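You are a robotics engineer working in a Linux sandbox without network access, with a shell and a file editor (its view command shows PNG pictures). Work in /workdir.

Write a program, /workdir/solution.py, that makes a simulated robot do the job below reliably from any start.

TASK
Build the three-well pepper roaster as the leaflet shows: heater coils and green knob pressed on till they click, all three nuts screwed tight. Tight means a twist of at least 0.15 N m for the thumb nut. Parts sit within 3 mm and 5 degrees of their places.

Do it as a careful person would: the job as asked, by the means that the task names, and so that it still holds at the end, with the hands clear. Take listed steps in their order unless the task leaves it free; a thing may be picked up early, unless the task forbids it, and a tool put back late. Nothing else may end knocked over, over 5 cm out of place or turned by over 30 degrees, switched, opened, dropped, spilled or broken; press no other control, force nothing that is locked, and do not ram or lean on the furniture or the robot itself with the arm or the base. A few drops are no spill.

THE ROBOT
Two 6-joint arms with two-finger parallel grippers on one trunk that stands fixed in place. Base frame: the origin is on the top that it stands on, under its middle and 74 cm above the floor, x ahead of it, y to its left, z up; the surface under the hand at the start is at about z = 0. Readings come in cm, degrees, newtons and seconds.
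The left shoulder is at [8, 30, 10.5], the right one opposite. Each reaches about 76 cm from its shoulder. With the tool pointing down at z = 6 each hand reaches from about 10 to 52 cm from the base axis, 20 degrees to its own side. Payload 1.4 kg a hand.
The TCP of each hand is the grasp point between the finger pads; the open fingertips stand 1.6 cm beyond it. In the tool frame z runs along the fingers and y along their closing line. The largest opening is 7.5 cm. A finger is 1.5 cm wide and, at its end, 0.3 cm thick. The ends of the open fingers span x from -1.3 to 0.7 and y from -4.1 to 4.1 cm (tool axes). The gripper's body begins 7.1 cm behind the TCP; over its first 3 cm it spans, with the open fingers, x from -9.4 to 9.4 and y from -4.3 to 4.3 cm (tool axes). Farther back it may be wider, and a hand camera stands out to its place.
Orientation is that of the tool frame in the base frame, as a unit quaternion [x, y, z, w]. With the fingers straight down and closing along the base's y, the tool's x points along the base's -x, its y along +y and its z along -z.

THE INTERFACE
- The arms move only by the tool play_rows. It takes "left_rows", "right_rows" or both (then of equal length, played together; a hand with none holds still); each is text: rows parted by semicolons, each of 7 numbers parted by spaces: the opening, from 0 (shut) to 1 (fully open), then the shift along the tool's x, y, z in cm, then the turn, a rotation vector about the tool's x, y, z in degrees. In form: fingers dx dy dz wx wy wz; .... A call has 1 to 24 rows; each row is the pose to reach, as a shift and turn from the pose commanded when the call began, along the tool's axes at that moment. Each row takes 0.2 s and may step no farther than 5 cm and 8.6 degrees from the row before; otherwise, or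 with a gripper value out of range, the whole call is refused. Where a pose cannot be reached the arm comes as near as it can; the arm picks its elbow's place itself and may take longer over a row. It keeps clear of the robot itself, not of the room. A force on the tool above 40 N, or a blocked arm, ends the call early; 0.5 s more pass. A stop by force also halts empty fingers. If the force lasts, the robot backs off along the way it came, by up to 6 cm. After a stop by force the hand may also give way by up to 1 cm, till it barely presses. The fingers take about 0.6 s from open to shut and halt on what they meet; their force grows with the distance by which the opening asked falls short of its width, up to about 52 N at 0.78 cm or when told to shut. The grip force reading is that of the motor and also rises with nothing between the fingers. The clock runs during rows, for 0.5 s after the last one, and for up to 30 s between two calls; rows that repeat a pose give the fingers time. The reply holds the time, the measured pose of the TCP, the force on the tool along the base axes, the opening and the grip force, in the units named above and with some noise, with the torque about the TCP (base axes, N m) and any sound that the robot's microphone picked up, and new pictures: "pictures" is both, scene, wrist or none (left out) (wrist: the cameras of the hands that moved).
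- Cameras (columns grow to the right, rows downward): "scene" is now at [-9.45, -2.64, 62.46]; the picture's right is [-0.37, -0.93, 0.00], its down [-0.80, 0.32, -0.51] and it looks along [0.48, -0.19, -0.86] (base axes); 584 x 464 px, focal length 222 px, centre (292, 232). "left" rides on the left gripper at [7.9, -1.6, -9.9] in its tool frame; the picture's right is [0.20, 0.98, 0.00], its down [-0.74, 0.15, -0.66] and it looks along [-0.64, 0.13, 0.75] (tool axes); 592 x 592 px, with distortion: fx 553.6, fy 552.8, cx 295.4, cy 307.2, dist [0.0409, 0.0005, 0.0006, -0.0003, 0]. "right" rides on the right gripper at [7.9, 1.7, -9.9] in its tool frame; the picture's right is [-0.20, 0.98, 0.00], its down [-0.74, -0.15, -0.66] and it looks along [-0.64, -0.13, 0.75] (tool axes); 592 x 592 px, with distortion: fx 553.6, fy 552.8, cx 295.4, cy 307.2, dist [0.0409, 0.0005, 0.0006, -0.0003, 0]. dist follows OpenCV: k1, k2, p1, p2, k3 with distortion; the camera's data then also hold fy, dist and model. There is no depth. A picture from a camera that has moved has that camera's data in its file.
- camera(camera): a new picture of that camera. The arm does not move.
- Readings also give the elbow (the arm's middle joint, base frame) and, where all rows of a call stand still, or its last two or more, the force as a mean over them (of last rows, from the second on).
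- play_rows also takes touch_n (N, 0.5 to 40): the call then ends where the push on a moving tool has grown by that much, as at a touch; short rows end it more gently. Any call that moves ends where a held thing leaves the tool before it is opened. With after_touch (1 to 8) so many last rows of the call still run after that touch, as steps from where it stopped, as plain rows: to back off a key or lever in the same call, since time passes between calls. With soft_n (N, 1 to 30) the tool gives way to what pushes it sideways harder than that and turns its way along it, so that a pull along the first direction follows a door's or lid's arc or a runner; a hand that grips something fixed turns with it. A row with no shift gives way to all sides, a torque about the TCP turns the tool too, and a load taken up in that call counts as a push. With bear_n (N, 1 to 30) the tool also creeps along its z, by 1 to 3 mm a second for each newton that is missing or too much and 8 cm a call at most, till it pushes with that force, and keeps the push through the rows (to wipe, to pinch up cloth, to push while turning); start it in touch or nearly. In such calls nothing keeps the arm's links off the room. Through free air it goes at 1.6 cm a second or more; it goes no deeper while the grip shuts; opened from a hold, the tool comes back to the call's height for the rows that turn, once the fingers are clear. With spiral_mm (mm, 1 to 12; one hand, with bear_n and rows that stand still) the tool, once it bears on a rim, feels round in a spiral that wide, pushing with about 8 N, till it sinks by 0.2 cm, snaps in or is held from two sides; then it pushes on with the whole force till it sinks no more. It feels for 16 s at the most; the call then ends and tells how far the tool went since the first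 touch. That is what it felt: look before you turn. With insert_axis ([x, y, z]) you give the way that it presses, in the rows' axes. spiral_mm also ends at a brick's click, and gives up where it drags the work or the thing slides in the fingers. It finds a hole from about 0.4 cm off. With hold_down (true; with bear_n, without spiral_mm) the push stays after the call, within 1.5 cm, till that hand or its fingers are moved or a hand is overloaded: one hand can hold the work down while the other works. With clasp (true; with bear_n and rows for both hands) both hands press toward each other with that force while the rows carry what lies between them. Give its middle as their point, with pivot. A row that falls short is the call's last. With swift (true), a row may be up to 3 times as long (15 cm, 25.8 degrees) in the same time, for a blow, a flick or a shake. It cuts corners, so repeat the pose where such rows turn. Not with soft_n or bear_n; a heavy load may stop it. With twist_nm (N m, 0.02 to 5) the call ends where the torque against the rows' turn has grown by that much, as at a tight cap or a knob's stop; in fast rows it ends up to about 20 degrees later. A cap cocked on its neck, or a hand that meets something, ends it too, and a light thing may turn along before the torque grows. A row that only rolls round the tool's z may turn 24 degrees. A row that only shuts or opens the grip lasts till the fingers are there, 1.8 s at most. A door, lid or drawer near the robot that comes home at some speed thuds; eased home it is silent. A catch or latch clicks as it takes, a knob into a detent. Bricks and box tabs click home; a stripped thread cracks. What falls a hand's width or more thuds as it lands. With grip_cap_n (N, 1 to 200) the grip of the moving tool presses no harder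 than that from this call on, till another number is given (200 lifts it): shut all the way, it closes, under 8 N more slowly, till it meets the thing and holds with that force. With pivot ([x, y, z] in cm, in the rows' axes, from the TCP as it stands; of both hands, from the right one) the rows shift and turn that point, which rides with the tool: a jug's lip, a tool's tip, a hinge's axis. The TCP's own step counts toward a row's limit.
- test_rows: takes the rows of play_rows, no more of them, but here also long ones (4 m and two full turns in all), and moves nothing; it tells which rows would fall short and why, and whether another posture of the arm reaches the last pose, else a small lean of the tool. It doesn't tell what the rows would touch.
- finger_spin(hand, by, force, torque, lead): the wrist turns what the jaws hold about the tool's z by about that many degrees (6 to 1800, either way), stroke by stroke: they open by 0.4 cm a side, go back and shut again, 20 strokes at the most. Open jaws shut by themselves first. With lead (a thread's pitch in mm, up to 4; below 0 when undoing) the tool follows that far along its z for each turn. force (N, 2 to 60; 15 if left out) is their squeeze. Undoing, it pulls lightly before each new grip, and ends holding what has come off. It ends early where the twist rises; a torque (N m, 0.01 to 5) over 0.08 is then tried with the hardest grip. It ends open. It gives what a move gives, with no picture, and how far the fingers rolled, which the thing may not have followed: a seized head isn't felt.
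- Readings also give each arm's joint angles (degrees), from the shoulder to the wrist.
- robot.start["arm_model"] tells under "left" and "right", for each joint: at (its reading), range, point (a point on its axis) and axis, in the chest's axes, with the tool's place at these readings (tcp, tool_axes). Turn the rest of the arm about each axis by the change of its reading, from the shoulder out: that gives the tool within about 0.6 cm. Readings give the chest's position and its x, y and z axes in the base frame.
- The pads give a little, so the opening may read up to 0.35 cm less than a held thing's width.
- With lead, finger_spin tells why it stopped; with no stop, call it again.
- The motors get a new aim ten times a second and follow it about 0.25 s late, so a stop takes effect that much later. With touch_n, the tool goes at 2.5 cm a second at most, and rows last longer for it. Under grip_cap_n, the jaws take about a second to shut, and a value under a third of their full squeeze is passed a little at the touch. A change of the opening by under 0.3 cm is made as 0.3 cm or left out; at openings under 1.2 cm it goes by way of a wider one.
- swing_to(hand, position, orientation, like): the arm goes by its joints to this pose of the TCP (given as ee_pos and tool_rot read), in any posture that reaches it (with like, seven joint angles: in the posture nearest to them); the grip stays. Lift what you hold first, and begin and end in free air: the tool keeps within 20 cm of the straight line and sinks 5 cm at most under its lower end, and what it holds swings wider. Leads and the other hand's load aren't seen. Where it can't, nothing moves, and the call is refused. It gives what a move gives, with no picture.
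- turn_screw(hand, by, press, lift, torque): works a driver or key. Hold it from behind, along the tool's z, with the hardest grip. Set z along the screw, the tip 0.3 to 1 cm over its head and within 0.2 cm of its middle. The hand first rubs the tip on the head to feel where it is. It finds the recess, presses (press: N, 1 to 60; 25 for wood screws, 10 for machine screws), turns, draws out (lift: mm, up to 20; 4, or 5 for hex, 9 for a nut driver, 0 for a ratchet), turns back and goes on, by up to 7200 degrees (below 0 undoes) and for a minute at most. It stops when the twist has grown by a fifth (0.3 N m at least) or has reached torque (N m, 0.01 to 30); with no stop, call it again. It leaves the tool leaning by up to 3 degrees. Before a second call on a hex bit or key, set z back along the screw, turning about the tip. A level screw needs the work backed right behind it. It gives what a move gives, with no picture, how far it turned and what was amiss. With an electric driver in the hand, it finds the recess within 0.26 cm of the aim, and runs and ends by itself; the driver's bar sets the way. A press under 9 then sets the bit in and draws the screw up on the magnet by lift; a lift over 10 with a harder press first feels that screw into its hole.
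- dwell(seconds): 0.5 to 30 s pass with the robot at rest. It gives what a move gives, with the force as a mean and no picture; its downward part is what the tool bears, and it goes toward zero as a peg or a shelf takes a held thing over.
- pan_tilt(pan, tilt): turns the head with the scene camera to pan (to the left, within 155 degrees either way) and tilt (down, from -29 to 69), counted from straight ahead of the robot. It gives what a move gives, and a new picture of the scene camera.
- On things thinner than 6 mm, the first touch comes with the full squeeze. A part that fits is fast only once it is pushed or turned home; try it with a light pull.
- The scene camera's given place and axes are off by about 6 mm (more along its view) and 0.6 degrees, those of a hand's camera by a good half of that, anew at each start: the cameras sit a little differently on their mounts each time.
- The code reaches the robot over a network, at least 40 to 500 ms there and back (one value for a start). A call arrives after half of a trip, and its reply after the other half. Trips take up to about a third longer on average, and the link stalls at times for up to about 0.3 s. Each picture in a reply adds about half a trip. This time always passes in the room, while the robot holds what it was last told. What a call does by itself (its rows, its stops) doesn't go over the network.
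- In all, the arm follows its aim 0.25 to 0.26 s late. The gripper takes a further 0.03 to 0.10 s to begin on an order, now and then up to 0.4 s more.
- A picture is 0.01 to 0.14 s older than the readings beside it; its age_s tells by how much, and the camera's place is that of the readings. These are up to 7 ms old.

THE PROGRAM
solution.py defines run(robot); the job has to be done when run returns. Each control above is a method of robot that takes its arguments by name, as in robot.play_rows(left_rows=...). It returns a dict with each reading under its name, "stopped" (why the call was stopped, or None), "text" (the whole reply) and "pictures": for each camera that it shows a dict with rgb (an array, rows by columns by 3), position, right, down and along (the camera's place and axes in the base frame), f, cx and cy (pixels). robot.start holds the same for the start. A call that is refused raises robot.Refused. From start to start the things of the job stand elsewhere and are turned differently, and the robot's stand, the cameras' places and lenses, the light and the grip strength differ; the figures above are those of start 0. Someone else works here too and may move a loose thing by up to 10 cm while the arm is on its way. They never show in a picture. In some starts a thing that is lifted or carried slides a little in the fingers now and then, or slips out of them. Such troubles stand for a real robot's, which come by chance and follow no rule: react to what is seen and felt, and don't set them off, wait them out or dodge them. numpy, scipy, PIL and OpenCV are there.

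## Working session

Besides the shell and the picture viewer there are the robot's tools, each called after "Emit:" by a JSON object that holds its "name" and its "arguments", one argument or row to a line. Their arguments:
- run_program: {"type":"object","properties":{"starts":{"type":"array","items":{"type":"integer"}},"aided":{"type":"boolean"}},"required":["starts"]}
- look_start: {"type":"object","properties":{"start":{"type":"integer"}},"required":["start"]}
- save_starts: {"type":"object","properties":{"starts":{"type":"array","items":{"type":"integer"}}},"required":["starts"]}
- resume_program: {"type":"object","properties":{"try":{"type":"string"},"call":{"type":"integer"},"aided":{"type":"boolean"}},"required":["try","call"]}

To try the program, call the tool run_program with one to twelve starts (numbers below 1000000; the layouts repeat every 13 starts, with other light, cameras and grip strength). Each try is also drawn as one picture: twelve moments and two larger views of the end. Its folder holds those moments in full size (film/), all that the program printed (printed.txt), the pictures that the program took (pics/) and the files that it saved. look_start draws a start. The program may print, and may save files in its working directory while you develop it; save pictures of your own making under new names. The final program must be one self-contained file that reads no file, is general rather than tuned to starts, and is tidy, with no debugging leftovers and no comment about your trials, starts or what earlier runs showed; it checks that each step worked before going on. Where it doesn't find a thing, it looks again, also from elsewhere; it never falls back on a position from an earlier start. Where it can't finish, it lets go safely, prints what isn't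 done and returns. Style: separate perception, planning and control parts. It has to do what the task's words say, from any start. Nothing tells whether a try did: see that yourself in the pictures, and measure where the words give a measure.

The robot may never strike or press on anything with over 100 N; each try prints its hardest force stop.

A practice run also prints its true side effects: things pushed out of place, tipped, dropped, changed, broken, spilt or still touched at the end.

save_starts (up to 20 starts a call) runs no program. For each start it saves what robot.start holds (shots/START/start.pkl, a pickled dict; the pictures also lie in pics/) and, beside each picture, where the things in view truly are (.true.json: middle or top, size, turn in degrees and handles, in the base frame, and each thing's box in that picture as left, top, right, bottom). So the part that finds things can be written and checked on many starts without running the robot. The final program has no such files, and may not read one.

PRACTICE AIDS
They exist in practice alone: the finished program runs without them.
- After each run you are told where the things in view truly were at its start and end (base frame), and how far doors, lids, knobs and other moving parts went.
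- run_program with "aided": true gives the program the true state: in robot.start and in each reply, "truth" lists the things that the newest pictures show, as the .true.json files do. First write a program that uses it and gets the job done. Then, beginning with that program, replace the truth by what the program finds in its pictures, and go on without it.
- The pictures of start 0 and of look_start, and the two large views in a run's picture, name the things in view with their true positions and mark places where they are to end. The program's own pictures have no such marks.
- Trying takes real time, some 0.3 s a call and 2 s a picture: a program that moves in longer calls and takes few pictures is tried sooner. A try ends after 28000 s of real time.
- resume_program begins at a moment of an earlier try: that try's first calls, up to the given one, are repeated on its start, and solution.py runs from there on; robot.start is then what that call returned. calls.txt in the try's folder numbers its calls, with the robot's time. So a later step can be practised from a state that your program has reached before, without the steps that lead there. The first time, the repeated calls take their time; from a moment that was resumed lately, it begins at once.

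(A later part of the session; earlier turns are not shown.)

Emit:
{"name": "run_program", "arguments": {
  "starts": [8],
  "aided": true
}}

```text
start 8: the program ran to its end; ended at 12 s after 8 calls; force stops 0; side effects: none; picture: runs/003_start8/film.png
truly, at the start (base frame, cm): roaster base middle [32.6, 5.5, 7.8], turned -91.0 degrees; clay well middle [41.4, 21.9, 5.6], turned -86.0 degrees; clay well middle [37.9, 29.9, 5.6], turned -96.0 degrees; clay well middle [47.8, 34.8, 5.6], turned -101.0 degrees; roaster shell middle [34.1, -16.4, 5.6], turned -87.0 degrees; roaster top plate middle [22.1, -31.3, 1.4], turned -86.0 degrees; well lid middle [18.2, 23.4, 1.6], turned -72.0 degrees; well lid middle [16.4, 32.8, 1.6], turned -78.0 degrees; well lid middle [14.8, 42.6, 1.6], turned -76.0 degrees; heater coil middle [29.4, 20.6, 3.7], turned -92.0 degrees; heater coil middle [28.7, 30.7, 3.7], turned -105.0 degrees; heater coil middle [32.5, 43.6, 3.7], turned -60.0 degrees; thumb nut middle [17.6, -7.1, 0.7], turned -77.0 degrees; thumb nut middle [12.7, -8.1, 0.7], turned -80.0 degrees; thumb nut middle [7.5, -10.5, 0.7], turned -73.0 degrees; green knob middle [15.4, 3.6, 0.9], turned -110.0 degrees
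truly, at the end (base frame, cm): roaster base middle [33.6, 6.1, 7.8], turned -82.0 degrees; clay well middle [45.5, 16.8, 3.0], turned -151.0 degrees; clay well middle [39.9, 35.2, 5.6], turned -96.0 degrees; clay well middle [47.8, 34.8, 5.6], turned -101.0 degrees; roaster shell middle [34.1, -16.4, 5.6], turned -87.0 degrees; roaster top plate middle [22.1, -31.3, 1.4], turned -86.0 degrees; well lid middle [18.2, 23.4, 1.6], turned -72.0 degrees; well lid middle [16.4, 32.8, 1.6], turned -78.0 degrees; well lid middle [14.8, 42.6, 1.6], turned -76.0 degrees; heater coil middle [29.4, 20.6, 3.7], turned -92.0 degrees; heater coil middle [28.7, 30.7, 3.7], turned -105.0 degrees; heater coil middle [32.5, 43.6, 3.7], turned -60.0 degrees; thumb nut middle [17.6, -7.1, 0.7], turned -77.0 degrees; thumb nut middle [12.7, -8.1, 0.7], turned -80.0 degrees; thumb nut middle [7.5, -10.5, 0.7], turned -73.0 degrees; green knob middle [15.4, 3.6, 0.9], turned -110.0 degrees
, -0.008]
right_contact_force: [0.0, 0.0, -0.9]
right_moment: [0.0, -0.06, 0.02]
right_finger_gap: 7.5
right_grasp_force: 0.1
right_joint angles: [0.5, 25.9, 0.0, 67.7, 87.3, 89.2, 0.9]
right_elbow: [19.5, -29.89, 34.29]
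left joints allow a turn about the tool's z of: [120.0, -120.0]
chest position: [0.0, 0.0, 10.49]
chest axes: [[1.0, 0.0, 0.0], [0.0, 1.0, 0.0], [0.0, 0.0, 1.0]]
head pan, tilt: [1.7, 62.6]
[{'name': 'roaster base', 'centre': [33.6, 6.1, 7.8], 'size': [18.8, 23.0, 15.6], 'yaw': -82.0, 'tilt': 0, 'foot_top_z': [0.0, 15.6]}, {'name': 'clay well', 'centre': [45.5, 16.8, 3.0], 'size': [6.0, 6.0, 11.2], 'yaw': -151.0, 'tilt': 90, 'foot_top_z': [-1.2, 7.2]}, {'name': 'clay well', 'centre': [39.9, 35.2, 5.6], 'size': [6.0, 6.0, 11.2], 'yaw': -96.0, 'tilt': 0, 'foot_top_z': [0.0, 11.2]}, {'name': 'clay well', 'centre': [47.8, 34.8, 5.6], 'size': [6.0, 6.0, 11.2], 'yaw': -101.0, 'tilt': 0, 'foot_top_z': [0.0, 11.2]}, {'name': 'roaster shell', 'centre': [34.1, -16.4, 5.6], 'size': [18.0, 18.0, 11.2], 'yaw': -87.0, 'tilt': 0, 'foot_top_z': [0.0, 11.2]}, {'name': 'roaster top plate', 'centre': [22.1, -31.3, 1.4], 'size': [18.6, 18.6, 2.8], 'yaw': -86.0, 'tilt': 0, 'foot_top_z': [0.0, 2.8]}, {'name': 'well lid', 'centre': [18.2, 23.4, 1.6], 'size': [6.1, 6.1, 3.2], 'yaw': -72.0, 'tilt': 0, 'foot_top_z': [0.0, 3.2]}, {'name': 'well lid', 'centre': [16.4, 32.8, 1.6], 'size': [6.1, 6.1, 3.2], 'yaw': -78.0, 'tilt': 0, 'foot_top_z': [0.0, 3.2]}, {'name': 'well lid', 'centre': [14.8, 42.6, 1.6], 'size': [6.1, 6.1, 3.2], 'yaw': -76.0, 'tilt': 0, 'foot_top_z': [0.0, 3.2]}, {'name': 'heater coil', 'centre': [29.4, 20.6, 3.7], 'size': [7.0, 7.0, 7.4], 'yaw': -92.0, 'tilt': 0, 'foot_top_z': [0.0, 7.4]}, {'name': 'heater coil', 'centre': [28.7, 30.7, 3.7], 'size': [7.0, 7.0, 7.4], 'yaw': -105.0, 'tilt': 0, 'foot_top_z': [0.0, 7.4]}, {'name': 'heater coil', 'centre': [32.5, 43.6, 3.7], 'size': [7.0, 7.0, 7.4], 'yaw': -60.0, 'tilt': 0, 'foot_top_z': [0.0, 7.4]}, {'name': 'thumb nut', 'centre': [17.6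, -7.1, 0.7], 'size': [2.3, 2.3, 1.4], 'yaw': -77.0, 'tilt': 0, 'foot_top_z': [0.0, 1.4]}, {'name': 'thumb nut', 'centre': [12.7, -8.1, 0.7], 'size': [2.3, 2.3, 1.4], 'yaw': -80.0, 'tilt': 0, 'foot_top_z': [0.0, 1.4]}, {'name': 'thumb nut', 'centre': [7.5, -10.5, 0.7], 'size': [2.3, 2.3, 1.4], 'yaw': -73.0, 'tilt': 0, 'foot_top_z': [0.0, 1.4]}, {'name': 'green knob', 'centre': [15.4, 3.6, 0.9], 'size': [2.7, 2.7, 1.8], 'yaw': -110.0, 'tilt': 0, 'foot_top_z': [0.0, 1.8]}]
```

```bash
cd /workdir/runs/003_start8; ls -R . | head -60; head -60 printed.txt; cat calls.txt
```

```text
.:
calls.txt
film
film.png
pics
printed.txt
solution.py

./film:
00_0s.png
01_0s.png
02_5s.png
03_5s.png
04_5s.png
05_5s.png
06_12s.png
07_12s.png
08_12s.png
09_12s.png
10_12s.png
11_12s.png

./pics:
000_left.json
000_left.png
000_right.json
000_right.png
000_scene.json
000_scene.png
003_left.json
003_left.png
004_left.json
004_left.png
006_left.json
006_left.png
007_left.json
007_left.png
009_left.json
009_left.png
009_scene.json
009_scene.png
/workdir/runs/003_start8 ['.link', 'solution.py', 'printed.txt', 'pics'] True
['Refused', 'start']
time_s: 3.9
left_ee_pos: [48.85, 16.26, 10.27]
left_tool_rot: [0.127, 0.968, -0.036, 0.215]
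left_contact_force: [1.0, -0.7, 1.8]
left_moment: [0.01, 0.09, 0.02]
left_finger_gap: 7.5
left_grasp_force: 0.0
left_joint angles: [17.6, 25.9, 0.0, 78.6, 50.3, 90.3, 2.5]
left_elbow: [18.9, 25.89, 34.19]
right_ee_pos: [39.55, -29.38, 14.72]
right_tool_rot: [0.003, 1.0, 0.007, -0.009]
right_contact_force: [-1.9, -0.8, -2.9]
right_moment: [0.02, -0.08, 0.0]
right_finger_gap: 7.5
right_grasp_force: 0.0
right_joint angles: [0.5, 25.9, 0.0, 67.8, 87.3, 89.2, 0.9]
right_elbow: [19.5, -29.89, 34.29]
left joints allow a turn about the tool's z of: [120.0, -120.0]
chest position: [0.0, 0.0, 10.49]
chest axes: [[1.0, 0.0, 0.0], [0.0, 1.0, 0.0], [0.0, 0.0, 1.0]]
head pan, tilt: [1.7, 62.6]
dict_keys(['stopped', 'text', 'time_s', 'left_ee_pos', 'left_tool_rot', 'left_contact_force', 'left_moment', 'left_finger_gap', 'left_grasp_force', 'left_joint angles', 'left_elbow', 'right_ee_pos', 'right_tool_rot', 'right_contact_force', 'right_moment', 'right_finger_gap', 'right_grasp_force', 'right_joint angles', 'right_elbow', "left joints allow a turn about the tool's z of", 'chest position', 'chest axes', 'head pan, tilt', 'truth', 'pictures'])
time_s: 5.2
left_ee_pos: [52.73, 18.07, 9.45]
left_tool_rot: [0.015, 0.956, -0.005, 0.293]
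left_contact_force: [2.4, -1.0, 1.7]
left_moment: [-0.03, 0.09, -0.11]
left_finger_gap: 7.5
left_grasp_force: 0.1
left_joint angles: [15.9, 25.9, 0.0, 83.4, 37.4, 97.8, 11.8]
left_elbow: [18.98, 26.3, 34.3]
right_ee_pos: [39.55, -29.38, 14.73]
right_tool_rot: [0.003, 1.0, 0.007, -0.009]
right_contact_force: [-2.2, -0.8, -1.0]
right_moment: [-0.04, -0.03, -0.02]
right_finger_gap: 7.5
right_grasp_force: 0.0
right_joint angles: [0.5, 25.9, 0.0, 67.8, 87.3, 89.2, 0.9]
right_elbow: [19.5, -29.89, 34.29]
left joints allow a turn about the tool's z of: [130.0, -100.0]
chest position: [0.0, 0.0, 10.49]
chest axes: [[1.0, 0.0, 0.0], [0.0, 1.0, 0.0], [0.0, 0.0, 1.0]]
head pan, tilt: [1.7, 62.6]
time_s: 6.9
left_ee_pos: [53.13, 5.67, 9.86]
left_tool_rot: [0.09, 0.946, -0.021, 0.312]
left_contact_force: [-7.0, 3.8, -0.8]
left_moment: [0.04, -0.1, -0.02]
left_finger_gap: 7.5
left_grasp_force: 0.1
left_joint angles: [29.8, 36.4, 0.0, 66.8, 42.1, 102.0, 15.2]
left_elbow: [21.33, 21.19, 31.69]
right_ee_pos: [39.57, -29.38, 14.74]
right_tool_rot: [0.003, 1.0, 0.007, -0.009]
right_contact_force: [-1.1, -0.5, -0.5]
right_moment: [-0.01, -0.02, -0.02]
right_finger_gap: 7.5
right_grasp_force: 0.0
1 1.0 s play_rows
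2 2.0 s play_rows
3 3.9 s play_rows
4 5.2 s play_rows
5 6.9 s play_rows
6 8.2 s play_rows
7 10.1 s play_rows
8 12.3 s play_rows
```

View /workdir/runs/003_start8/film.png

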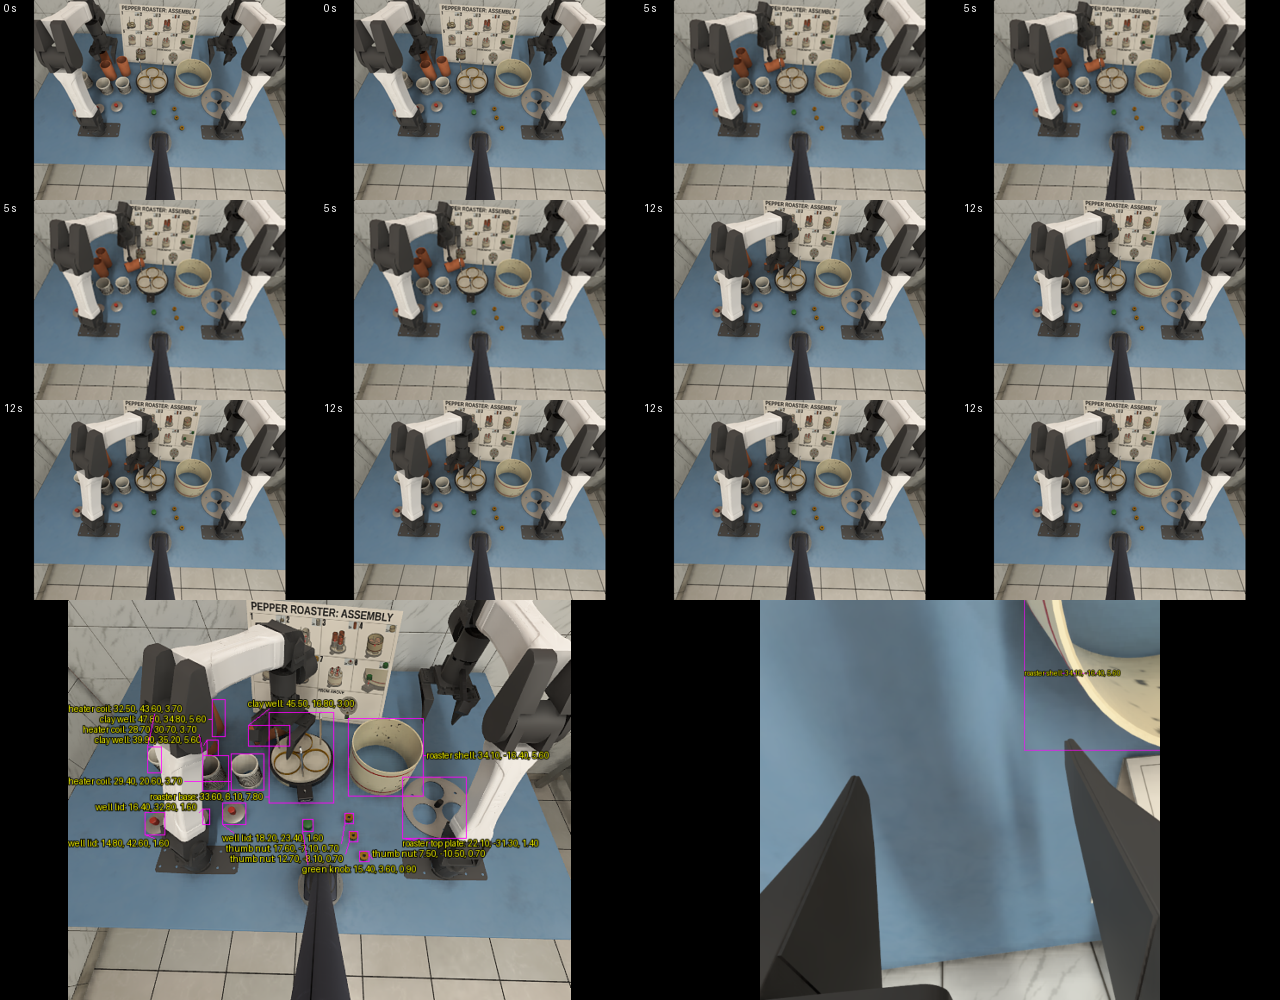

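```bash
cd /workdir/dev; cat > kin0.py <<'EOF'
import numpy as np, pickle
from scipy.spatial.transform import Rotation as Rot
def fk(m,q,chest=np.array([0,0,10.49]),full=False):
    R=np.eye(3); t=np.zeros(3); pts=[];axs=[]
    for i in range(7):
        a=np.array(m['axis'][i]); p=np.array(m['point'][i])
        pts.append(R@p+t+chest); axs.append(R@a)
        if np.linalg.norm(a)<.5: continue
        Ri=Rot.from_rotvec(a/np.linalg.norm(a)*np.radians(q[i]-m['at'][i])).as_matrix()
        t=R@(p-Ri@p)+t; R=R@Ri
    P=R@np.array(m['tcp'])+t+chest; A=R@np.array(m['tool_axes']).T
    return (P,A,pts,axs) if full else (P,A)
if __name__=='__main__':
    s=pickle.load(open('../shots/8/start.pkl','rb'))
    np.set_printoptions(precision=3,suppress=True)
    for side in ['left','right']:
        m=s['arm_model'][side]
        P,A,pts,axs=fk(m,[0,0,0,90,90,90,0],full=True)
        print(P,A); print(np.array(pts)); print(np.array(axs))
    m=s['arm_model']['left']
    print(fk(m,[17.6, 25.9, 0.0, 78.6, 50.3, 90.3, 2.5]))
    # max height vs radius for pitch
    for pitch in [0,5,10,15,20,30,45,60,90]:
        best={}
        for q2 in np.arange(-88,118,1.):
            for q4 in [88]:
                q3=180.7-pitch-q2-q4
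                if not 2<=q3<=175: continue
                P,A=fk(m,[0,q2,0,q3,q4,90,0])
                r=int(round((P[0]-6)/4))*4
                best[r]=max(best.get(r,-99),P[2])
        print(pitch,{k:round(float(v),1) for k,v in sorted(best.items())})
EOF
python3 kin0.py
```

```text
[28.1   30.001 18.865] [[-1. -0. -0.]
 [-0.  1.  0.]
 [ 0.  0. -1.]]
[[ 6.    30.     6.4  ]
 [ 8.    29.998 10.49 ]
 [ 8.    29.998 10.49 ]
 [ 8.    29.997 36.893]
 [32.498 30.001 42.885]
 [36.455 30.005 35.486]
 [32.5   30.001 31.964]]
[[ 0.  0. -1.]
 [-0.  1.  0.]
 [ 0.  0.  0.]
 [-0.  1.  0.]
 [-0.  1. -0.]
 [ 1.  0. -0.]
 [ 0. -0.  1.]]
[ 28.099 -30.004  18.862] [[-1. -0.  0.]
 [ 0.  1.  0.]
 [-0. -0. -1.]]
[[  6.    -30.      6.4  ]
 [  8.    -29.996  10.49 ]
 [  8.    -29.996  10.49 ]
 [  7.994 -30.001  36.896]
 [ 32.492 -29.997  42.894]
 [ 36.451 -29.999  35.491]
 [ 32.502 -30.004  31.962]]
[[ 0.  0.  1.]
 [ 0.  1.  0.]
 [ 0.  0.  0.]
 [ 0.  1.  0.]
 [ 0.  1.  0.]
 [-1.  0. -0.]
 [ 0.  0. -1.]]
(array([48.866, 16.295, 10.303]), array([[-0.875,  0.262,  0.407],
       [ 0.232,  0.965, -0.124],
       [-0.425, -0.014, -0.905]]))
0 {-4: 2.1, 0: 8.3, 4: 12.2, 8: 14.7, 12: 16.5, 16: 17.4, 20: 17.8, 24: 17.8, 28: 17.4, 32: 16.5, 36: 14.9, 40: 12.2, 44: 8.3, 48: 2.1}
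5 {-4: -0.9, 0: 7.9, 4: 12.8, 8: 15.6, 12: 17.7, 16: 18.9, 20: 19.5, 24: 19.6, 28: 19.4, 32: 18.8, 36: 17.3, 40: 15.3, 44: 11.8, 48: 7.2}
10 {0: 7.9, 4: 13.1, 8: 16.8, 12: 19.1, 16: 20.5, 20: 21.3, 24: 21.5, 28: 21.5, 32: 21.0, 36: 19.9, 40: 18.0, 44: 15.4, 48: 11.0, 52: 3.7}
15 {0: 7.1, 4: 13.8, 8: 17.7, 12: 20.5, 16: 22.2, 20: 23.2, 24: 23.6, 28: 23.6, 32: 23.3, 36: 22.5, 40: 20.7, 44: 18.3, 48: 14.5, 52: 8.8}
20 {0: 6.2, 4: 14.5, 8: 19.0, 12: 22.0, 16: 24.0, 20: 25.2, 24: 25.7, 28: 25.8, 32: 25.6, 36: 24.9, 40: 23.5, 44: 21.3, 48: 18.0, 52: 13.0}
30 {4: 16.8, 8: 22.3, 12: 25.6, 16: 27.9, 20: 29.3, 24: 30.2, 28: 30.4, 32: 30.3, 36: 29.8, 40: 28.6, 44: 26.8, 48: 23.9, 52: 19.8}
45 {4: 22.7, 8: 28.5, 12: 32.2, 16: 34.7, 20: 36.4, 24: 37.2, 28: 37.5, 32: 37.5, 36: 37.1, 40: 36.1, 44: 34.5, 48: 31.7}
60 {4: 31.9, 8: 37.0, 12: 40.2, 16: 42.4, 20: 43.8, 24: 44.6, 28: 44.7, 32: 44.6, 36: 44.1, 40: 42.9}
90 {-4: 42.9, 0: 48.6, 4: 52.2, 8: 54.5, 12: 55.9, 16: 56.8, 20: 57.0}
```

```bash
cd /workdir/runs/003_start8/pics; python3 -c "
from PIL import Image
W=Image.new('RGB',(592*2,592*2))
for i,n in enumerate(['003','004','006','007']):
    W.paste(Image.open(n+'_left.png').rotate(180),((i%2)*592,(i//2)*592))
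W.save('/tmp/m1.png')"
```

```text
(no output)
```

View /tmp/m1.png

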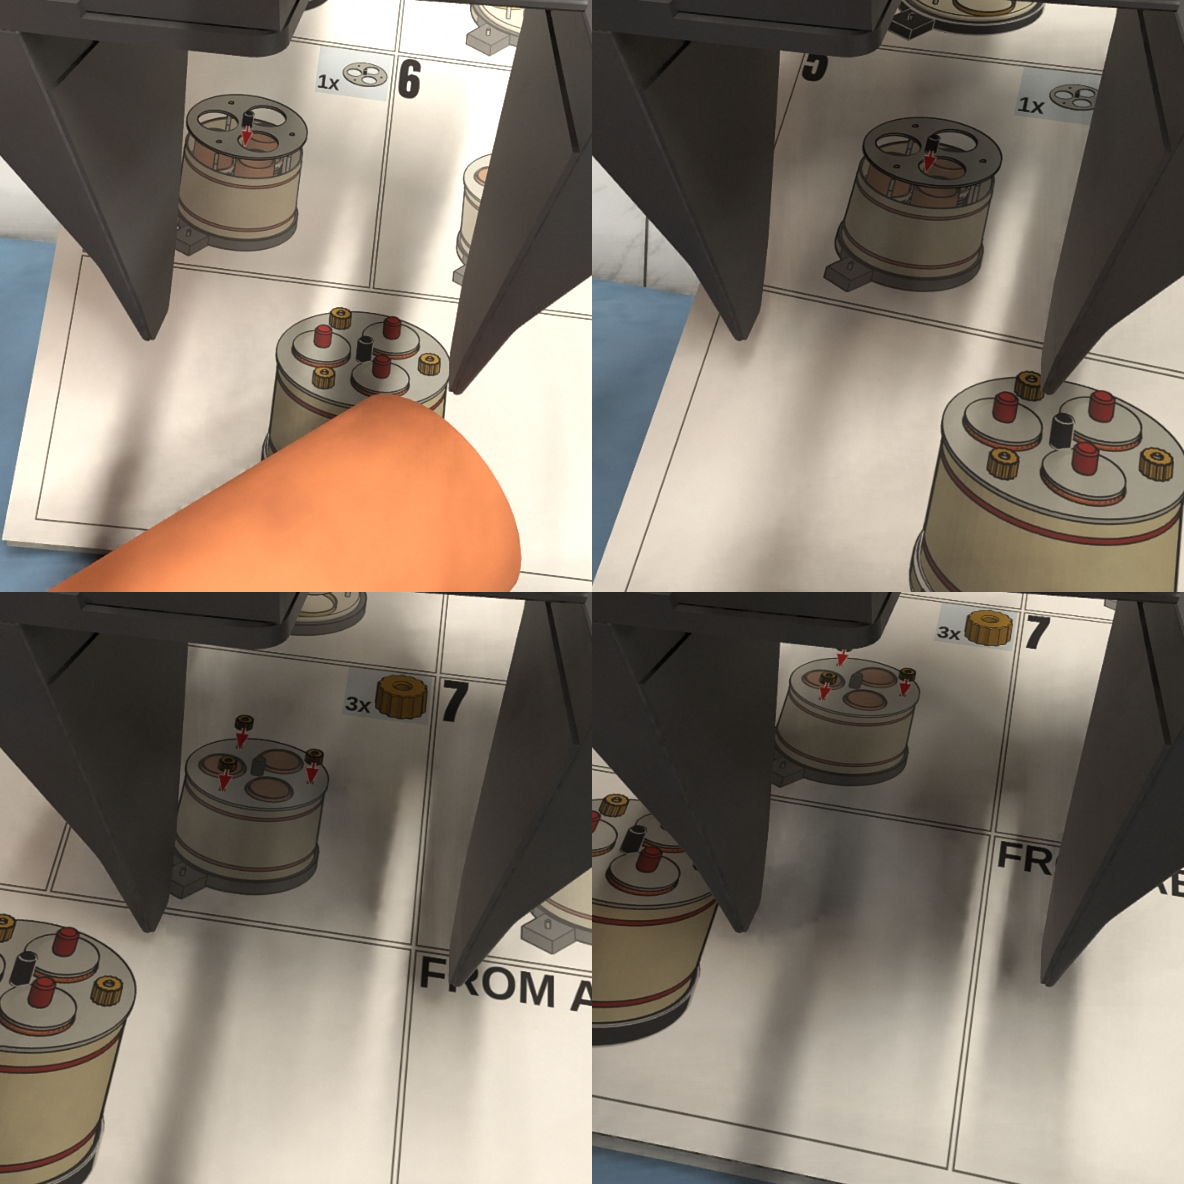

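```bash
cd /workdir/dev; cat > lib0.py <<'EOF'
import numpy as np, pickle, time, os
from scipy.spatial.transform import Rotation as Rot
import cv2
np.set_printoptions(precision=2,suppress=True,linewidth=200)
def R_of(q): return Rot.from_quat(q).as_matrix()
def rz(a): return Rot.from_euler('z',a,degrees=True).as_matrix()
def ry(a): return Rot.from_euler('y',a,degrees=True).as_matrix()
def rx(a): return Rot.from_euler('x',a,degrees=True).as_matrix()
R0=np.diag([-1.,1,-1])
def down(yaw=0.0, pitch=0.0, roll=0.0):
    """heading yaw, fingers leaning out by pitch, rolled about own axis"""
    return rz(yaw)@ry(-pitch)@R0@rz(roll)
J1={'left':np.array([6.,30,10.49]),'right':np.array([6.,-30,10.49])}
LO=np.array([-148,-88,2,-88,2,-118.]); HI=np.array([173,118,175,88,178,118.])
L1=26.403; L2=np.hypot(24.498,5.995); A2=np.degrees(np.arctan2(5.995,24.498)); L3=7.4; L4=16.625; OFF=4.4
def ik(side,p,R):
    sg=-1 if side=='left' else 1
    W=p-L4*R[:,2]-OFF*R[:,0]-J1[side]
    h=np.arctan2(W[1],W[0]); e=np.array([np.cos(h),np.sin(h),0]); n=np.array([-e[1],e[0],0])
    z=R[:,2]; pitch=np.arctan2(z@e,-z[2]); 
    u=np.array([np.sin(pitch),-np.cos(pitch)])
    w=np.array([W@e-2,W[2]])-L3*u
    d=np.linalg.norm(w)
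    c=(L1**2+L2**2-d*d)/(2*L1*L2)
    if abs(c)>1: return None
    el=np.degrees(np.arccos(c))
    b=np.degrees(np.arccos(np.clip((L1**2+d*d-L2**2)/(2*L1*d),-1,1)))
    q2=np.degrees(np.arctan2(w[0],w[1]))-b
    q3=180-el+A2
    q4=270-np.degrees(pitch)-q2-q3-90
    s5=np.degrees(np.arcsin(np.clip(z@n,-1,1)))
    Rb=rz(np.degrees(h))@ry(-np.degrees(pitch))@rx(s5)@R0
    M=Rb.T@R; r6=np.degrees(np.arctan2(M[1,0],M[0,0]))
    return np.array([sg*np.degrees(h),q2,q3,q4,90-sg*s5,sg*r6])
def margin(side,p,R):
    q=ik(side,np.array(p,float),R)
    return -99 if q is None else float(np.minimum(q-LO,HI-q).min())
def heading(side,p): return np.degrees(np.arctan2(p[1]-J1[side][1],p[0]-6))

class Arm:
    def __init__(s,robot,side):
        s.r=robot; s.side=side; s.last=robot.start
        s.cp=np.array(s.last[side+'_ee_pos']); s.cR=R_of(s.last[side+'_tool_rot']); s.g=s.last[side+'_finger_gap']/7.5
        s.g=min(s.g,1)
    @property
    def p(s): return np.array(s.last[s.side+'_ee_pos'])
    @property
    def R(s): return R_of(s.last[s.side+'_tool_rot'])
    @property
    def q(s): return np.array(s.last[s.side+'_joint angles'])[[0,1,3,4,5,6]]
    @property
    def F(s): return np.array(s.last[s.side+'_contact_force'])
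    def go(s,p,R=None,g=None,step=3.0,hold=0,pics=None,check=True,**kw):
        p=np.array(p,float); R=s.cR if R is None else R
        if g is not None: s.g=g
        while True:
            d=s.cR.T@(p-s.cp); w=Rot.from_matrix(s.cR.T@R).as_rotvec(degrees=True)
            n=max(1,int(np.ceil(max(np.linalg.norm(d)/step,np.linalg.norm(w)/7))))
            if check:
                for f in np.linspace(0,1,n+1)[1:]:
                    mg=margin(s.side,s.cp+s.cR@d*f,s.cR@Rot.from_rotvec(w*f,degrees=True).as_matrix())
                    if mg<0: raise RuntimeError('unreachable %s %s f=%s m=%s'%(s.side,p,f,mg))
            m=min(n,24-hold)
            fr=[(i+1)/n for i in range(m)]; fr+= [fr[-1]]*hold
            rows=';'.join(' '.join('%.3f'%v for v in [s.g,*(d*f),*(w*f)]) for f in fr)
            k=dict(kw)
            if m==n and pics: k['pictures']=pics
            s.last=s.r.play_rows(**{s.side+'_rows':rows},**k)
            s.cp=s.cp+s.cR@d*fr[-1]; s.cR=s.cR@Rot.from_rotvec(w*fr[-1],degrees=True).as_matrix()
            if s.last['stopped']:
                print('STOPPED',s.last['stopped']); s.cp=s.p; s.cR=s.R; return s.last
            if m==n: return s.last
    def rep(s,tag=''):
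        print(tag,s.side,'t',s.last['time_s'],'cmd',s.cp,'err',s.p-s.cp,'rot',Rot.from_matrix(s.R@s.cR.T).as_rotvec(degrees=True),'q',s.q,'dq',s.q-ik(s.side,s.cp,s.cR),'F',s.F,'gap',s.last[s.side+'_finger_gap'],s.last[s.side+'_grasp_force'])
EOF
python3 - <<'EOF'
from lib0 import *
from kin0 import fk
s=pickle.load(open('../shots/8/start.pkl','rb'))
rng=np.random.default_rng(0)
for side in ['left','right']:
    for k in range(3):
        q=np.array([rng.uniform(-60,60),rng.uniform(-20,60),rng.uniform(50,120),rng.uniform(0,80),rng.uniform(50,130),rng.uniform(-100,100)])
        P,A=fk(s['arm_model'][side],np.insert(q,2,0))
        print(side,q,ik(side,P,A)-q)
EOF
```

```text
left [ 16.44   1.58  52.87   1.32 115.06  82.55] [-0.01 -0.   -0.    0.01  0.   -0.01]
left [ 12.8   38.36  88.05  74.81 115.27 -99.45] [-0.    0.   -0.    0.01 -0.    0.  ]
left [ 42.89 -17.31 101.08  14.05 119.05   8.29] [ 0.    0.   -0.01  0.02  0.01 -0.  ]
right [-24.03  13.81  51.98   9.94 103.65  29.44] [-0.01  0.02 -0.06  0.04 -0.01  0.  ]
right [ 13.85  10.69 119.8   78.47 104.84  30.09] [-0.01 -0.    0.   -0.01  0.   -0.01]
right [ 22.61  11.11  59.46  57.72  92.03 -37.95] [-0.01  0.02 -0.04  0.02 -0.01 -0.01]
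```

```bash
cd /workdir/dev; cat > e2.py <<'EOF'
def run(robot):
    L=Arm(robot,'left'); R=Arm(robot,'right')
    L.go([40,29,17],down(0,20)); L.rep()
    L.go([40,29,28],down(0,45)); L.rep()
    R.go([40,-29,17],down(0,20)); R.rep()
    R.go([40,-29,28],down(0,45)); R.rep()
    for p,y,pi in [([42,18,26],-10,45),([42,10,26],-10,45),([42,2,26],-15,45),([42,2,30],-15,55),([42,10,30],-10,55),([42,18,30],-10,55)]:
        L.go(p,down(y,pi),pics='wrist'); L.rep()
    L.go([25,15,22],down(-40,20),pics='wrist'); L.rep()
    L.go([25,15,22],down(-40,20,90),pics='wrist'); L.rep()
    L.go([25,15,22],down(-40,20,0),pics='wrist'); L.rep()
    L.go([25,15,22],down(-40,20,-90),pics='wrist'); L.rep()
    L.go([25,15,22],down(-40,20,0),pics='wrist'); L.rep()
    L.go([30,10,22],down(-40,20,0),pics='wrist'); L.rep()
    L.go([30,30,22],down(0,20,0),pics='wrist'); L.rep()
    R.go([30,-20,22],down(20,20,0),pics='wrist'); R.rep()
    R.go([22,-30,16],down(0,10,0),pics='wrist'); R.rep()
    R.go([22,-30,7],down(0,0,0),pics='wrist'); R.rep()
    R.go([22,-30,14],down(0,0,0)); R.rep()
    R.go([17,-9,10],down(60,0,0),pics='wrist'); R.rep()
    R.go([17,-9,4],down(60,0,0),pics='wrist'); R.rep()
EOF
cat lib0.py e2.py > ../solution.py
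cat > mont.py <<'EOF'
import sys,glob
from PIL import Image, ImageDraw
def mont(fs,out='/tmp/m1.png',cols=3,sc=1.0,rot=True):
    ims=[]
    for f in fs:
        im=Image.open(f).convert('RGB')
        if rot and 'scene' not in f and im.size==(592,592): im=im.rotate(180)
        im=im.resize((int(im.width*sc),int(im.height*sc)),Image.LANCZOS)
        ImageDraw.Draw(im).text((4,4),f.split('/')[-1],fill=(255,255,0)); ims.append(im)
    w=max(i.width for i in ims);h=max(i.height for i in ims)
    W=Image.new('RGB',(w*min(cols,len(ims)),h*((len(ims)+cols-1)//cols)))
    for i,im in enumerate(ims): W.paste(im,((i%cols)*w,(i//cols)*h))
    W.save(out)
if __name__=='__main__':
    a=sys.argv[1:]; mont(a[3:],a[0],int(a[1]),float(a[2]))
EOF
```

```text
(no output)
```

Emit:
{"name": "run_program", "arguments": {
  "starts": [8],
  "aided": true
}}

```text
start 8: the program ran to its end; ended at 42 s after 23 calls; force stops 0; side effects: none; picture: runs/004_start8/film.png
truly, at the start (base frame, cm): roaster base middle [32.6, 5.5, 7.8], turned -91.0 degrees; clay well middle [41.4, 21.9, 5.6], turned -86.0 degrees; clay well middle [37.9, 29.9, 5.6], turned -96.0 degrees; clay well middle [47.8, 34.8, 5.6], turned -101.0 degrees; roaster shell middle [34.1, -16.4, 5.6], turned -87.0 degrees; roaster top plate middle [22.1, -31.3, 1.4], turned -86.0 degrees; well lid middle [18.2, 23.4, 1.6], turned -72.0 degrees; well lid middle [16.4, 32.8, 1.6], turned -78.0 degrees; well lid middle [14.8, 42.6, 1.6], turned -76.0 degrees; heater coil middle [29.4, 20.6, 3.7], turned -92.0 degrees; heater coil middle [28.7, 30.7, 3.7], turned -105.0 degrees; heater coil middle [32.5, 43.6, 3.7], turned -60.0 degrees; thumb nut middle [17.6, -7.1, 0.7], turned -77.0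 degrees; thumb nut middle [12.7, -8.1, 0.7], turned -80.0 degrees; thumb nut middle [7.5, -10.5, 0.7], turned -73.0 degrees; green knob middle [15.4, 3.6, 0.9], turned -110.0 degrees
truly, at the end (base frame, cm): roaster base middle [32.6, 5.5, 7.8], turned -91.0 degrees; clay well middle [41.4, 21.9, 5.6], turned -86.0 degrees; clay well middle [37.9, 29.9, 5.6], turned -96.0 degrees; clay well middle [47.8, 34.8, 5.6], turned -101.0 degrees; roaster shell middle [34.1, -16.4, 5.6], turned -87.0 degrees; roaster top plate middle [22.1, -31.3, 1.4], turned -86.0 degrees; well lid middle [18.2, 23.4, 1.6], turned -72.0 degrees; well lid middle [16.4, 32.8, 1.6], turned -78.0 degrees; well lid middle [14.8, 42.6, 1.6], turned -76.0 degrees; heater coil middle [29.4, 20.6, 3.7], turned -92.0 degrees; heater coil middle [28.7, 30.7, 3.7], turned -105.0 degrees; heater coil middle [32.5, 43.6, 3.7], turned -60.0 degrees; thumb nut middle [17.6, -7.1, 0.7], turned -77.0 degrees; thumb nut middle [12.7, -8.1, 0.7], turned -80.0 degrees; thumb nut middle [7.5, -10.5, 0.7], turned -73.0 degrees; green knob middle [15.4, 3.6, 0.9], turned -110.0 degrees
 F [ 2.6 -2.   4.9] gap 7.5 0.0
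 left t 15.8 cmd [25. 15. 22.] err [ 0.85 -0.2   0.26] rot [-0.38 -1.25  1.23] q [ 37.7 -10.5  91.4  77.9  90.1  -1.2] dq [-0.47  0.76 -1.   -0.97  0.72  0.52] F [ 3.3 -1.6  3. ] gap 7.5 0.0
 left t 19.1 cmd [25. 15. 22.] err [ 0.03 -0.22  0.01] rot [-1.    0.82  1.91] q [ 51.  -19.5 101.6  78.1  93.2 -77.4] dq [-0.24  0.57 -0.58 -0.14 -0.62  2.02] F [ 3.3 -0.9  2.2] gap 7.5 0.0
 left t 22.4 cmd [25. 15. 22.] err [-0.04  0.29 -0.31] rot [ 1.03 -0.61 -1.93] q [ 38.5 -11.9  93.7  78.4  90.   -3.6] dq [ 0.33 -0.64  1.3  -0.47  0.62 -1.88] F [-1.4  1.2 -2.8] gap 7.5 0.1
 left t 25.7 cmd [25. 15. 22.] err [0.18 0.06 0.03] rot [ 1.16 -0.93 -2.07] q [ 24.9 -18.8 101.1  78.2  85.6  73.4] dq [ 0.37  0.5  -0.57 -0.1   0.83 -2.02] F [ 0.8 -2.   3.3] gap 7.5 0.1
 left t 29.0 cmd [25. 15. 22.] err [-0.27 -0.1  -0.21] rot [-0.87  0.7   1.76] q [ 38.  -11.7  93.3  78.4  88.9   0.2] dq [-0.17 -0.44  0.9  -0.47 -0.48  1.92] F [-2.9  2.1 -4.9] gap 7.5 0.1
 left t 30.3 cmd [30. 10. 22.] err [-0.54  0.65 -0.4 ] rot [ 0.28  0.89 -0.17] q [39.2  2.4 80.8 77.7 89.3 -0.7] dq [-0.6  -1.27  2.22 -0.05 -0.63 -0.51] F [-2.7  2.6 -3.4] gap 7.5 0.0
 left t 32.4 cmd [30. 30. 22.] err [0.49 0.11 0.07] rot [ 0.62 -0.62  0.46] q [  0.2 -11.2  92.3  78.3  90.8   0.5] dq [ 0.2   0.49 -0.43 -0.66  0.8   0.5 ] F [ 3.2 -0.4  2.8] gap 7.5 0.0
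 right t 34.1 cmd [ 30. -20.  22.] err [0.6  0.07 0.53] rot [ 0.67 -2.27  0.41] q [22.6 -8.2 89.1 76.6 91.   1.9] dq [-0.19 -0.64 -0.28 -1.6   0.05 -0.72] F [-0.2 -0.7  1.6] gap 7.5 0.1
 right t 35.8 cmd [ 22. -30.  16.] err [0.35 0.06 0.19] rot [-0.64 -0.67 -0.52] q [  0.8 -23.  113.4  78.9  90.9   1.2] dq [ 0.8   0.23 -0.58 -0.34  0.9   1.2 ] F [2.2 1.8 2. ] gap 7.5 0.0
 right t 37.1 cmd [ 22. -30.   7.] err [-0.31 -0.09  0.34] rot [-0.57  0.92 -0.23] q [  0.2 -13.8 128.6  66.   90.6   0.4] dq [ 0.2   0.   -0.63  1.43  0.6   0.4 ] F [0.5 0.8 1.5] gap 7.5 0.1
 right t 38.4 cmd [ 22. -30.  14.] err [ 0.45 -0.09 -0.51] rot [-0.57 -0.57 -0.23] q [  0.2 -14.4 114.8  79.   90.6   0.4] dq [ 0.2   0.39  0.82 -1.81  0.6   0.4 ] F [ 0.3  1.4 -2.1] gap 7.5 0.0
 right t 40.9 cmd [17. -9. 10.] err [-0.28 -0.6   0.04] rot [-0.84  0.31 -1.18] q [ 61.7   1.7 108.7  70.5  90.    2.9] dq [-0.29 -0.57  0.73  0.73  0.    0.91] F [-0.5 -3.  -1.7] gap 7.5 0.1
 right t 42.0 cmd [17. -9.  4.] err [-0.22 -0.51  0.52] rot [-1.11  0.55 -0.67] q [ 61.8   4.9 118.2  58.1  90.    2.4] dq [-0.19 -0.43 -0.54  2.16  0.    0.41] F [0.2 0.1 1.5] gap 7.5 0.1
```

```bash
cd /workdir/runs/004_start8/pics; ls *.png; python3 /workdir/dev/mont.py /tmp/m1.png 3 1 $(ls *_left.png | sed -n 2,7p); python3 /workdir/dev/mont.py /tmp/m2.png 3 1 $(ls *_left.png | sed -n 8,14p);  python3 /workdir/dev/mont.py /tmp/m3.png 3 1 $(ls *_right.png | sed -n 2,7p); head -12 ../printed.txt
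```

```text
000_left.png
000_right.png
000_scene.png
006_left.png
007_left.png
008_left.png
009_left.png
011_left.png
012_left.png
013_left.png
014_left.png
016_left.png
017_left.png
019_left.png
020_left.png
021_left.png
023_right.png
024_right.png
025_right.png
028_right.png
029_right.png
 left t 1.2 cmd [40. 29. 17.] err [-0.34 -0.05  0.17] rot [-0.24  1.24 -0.62] q [ 1.7  7.2 86.  68.1 90.1  1.1] dq [-0.07  0.47 -1.04  1.86 -0.5  -0.56] F [3.4 0.6 3.1] gap 7.5 0.0
 left t 2.7 cmd [40. 29. 28.] err [-0.41 -0.03 -1.09] rot [-0.12  2.55 -0.3 ] q [ 2.1 -8.8 86.6 59.8 91.1  1.5] dq [-0.16  0.51  0.81  1.26 -0.5  -0.1 ] F [-0.9  1.1 -2.9] gap 7.5 0.0
 right t 4.1 cmd [ 40. -29.  17.] err [-0.37 -0.1  -0.06] rot [0.62 1.47 0.46] q [ 1.3  7.3 86.4 67.8 89.8  0.9] dq [-0.47  0.57 -0.64  1.56 -0.8  -0.76] F [ 3.9 -1.5  2.2] gap 7.5 0.0
 right t 5.7 cmd [ 40. -29.  28.] err [-0.53 -0.04 -0.79] rot [-0.07  1.93  0.47] q [ 2.  -9.5 86.8 59.5 91.   1. ] dq [-0.26 -0.19  1.01  0.96 -0.6  -0.6 ] F [ 0.4 -1.9 -0.1] gap 7.5 0.0
 left t 7.2 cmd [42. 18. 26.] err [-0.83  0.2  -0.81] rot [ 0.68  1.91 -0.85] q [20.8 -3.3 86.2 54.5 96.9  7. ] dq [-0.1  -0.67  1.41  1.14 -0.79 -0.76] F [-3.3  2.1 -4.6] gap 7.5 0.0
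 left t 8.5 cmd [42. 10. 26.] err [-0.33 -0.03  0.05] rot [-0.44 -0.25 -1.6 ] q [ 33.8   4.9  76.8  55.1 105.3  16.3] dq [-0.14 -1.21  1.5  -1.06 -1.37 -1.13] F [-3.7  3.  -5.2] gap 7.5 0.1
 left t 9.8 cmd [42.  2. 26.] err [-0.11 -0.24  0.21] rot [-0.75 -0.52 -1.08] q [ 43.1  17.   61.7  58.8 108.6  19.9] dq [ 0.12 -0.86  1.15 -1.34 -0.77 -0.69] F [-3.4  3.7 -5.6] gap 7.5 0.0
 left t 10.9 cmd [42.  2. 30.] err [-0.07 -0.02 -0.54] rot [-0.19  1.84  0.14] q [ 44.4  12.6  64.2  53.6 112.9  19.1] dq [-0.42  0.75 -0.69  1.43 -1.14  0.9 ] F [ 3.7 -3.9  4.6] gap 7.5 0.1
 left t 12.4 cmd [42. 10. 30.] err [-0.14  0.04 -0.32] rot [0.35 0.5  0.46] q [ 36.    0.8  77.9  50.  111.3  16. ] dq [0.22 0.21 0.07 0.55 0.43 0.51] F [ 0.9 -2.1  4.6] gap 7.5 0.1
 left t 13.7 cmd [42. 18. 30.] err [ 0.27  0.24 -0.1 ] rot [0.35 0.71 1.75] q [ 21.8  -7.1  85.3  48.4 101.    7.9] dq [-0.09  1.12 -1.26  1.15  1.29  1.02] F [ 2.6 -2.   4.9] gap 7.5 0.0
 left t 15.8 cmd [25. 15. 22.] err [ 0.85 -0.2   0.26] rot [-0.38 -1.25  1.23] q [ 37.7 -10.5  91.4  77.9  90.1  -1.2] dq [-0.47  0.76 -1.   -0.97  0.72  0.52] F [ 3.3 -1.6  3. ] gap 7.5 0.0
 left t 19.1 cmd [25. 15. 22.] err [ 0.03 -0.22  0.01] rot [-1.    0.82  1.91] q [ 51.  -19.5 101.6  78.1  93.2 -77.4] dq [-0.24  0.57 -0.58 -0.14 -0.62  2.02] F [ 3.3 -0.9  2.2] gap 7.5 0.0
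```

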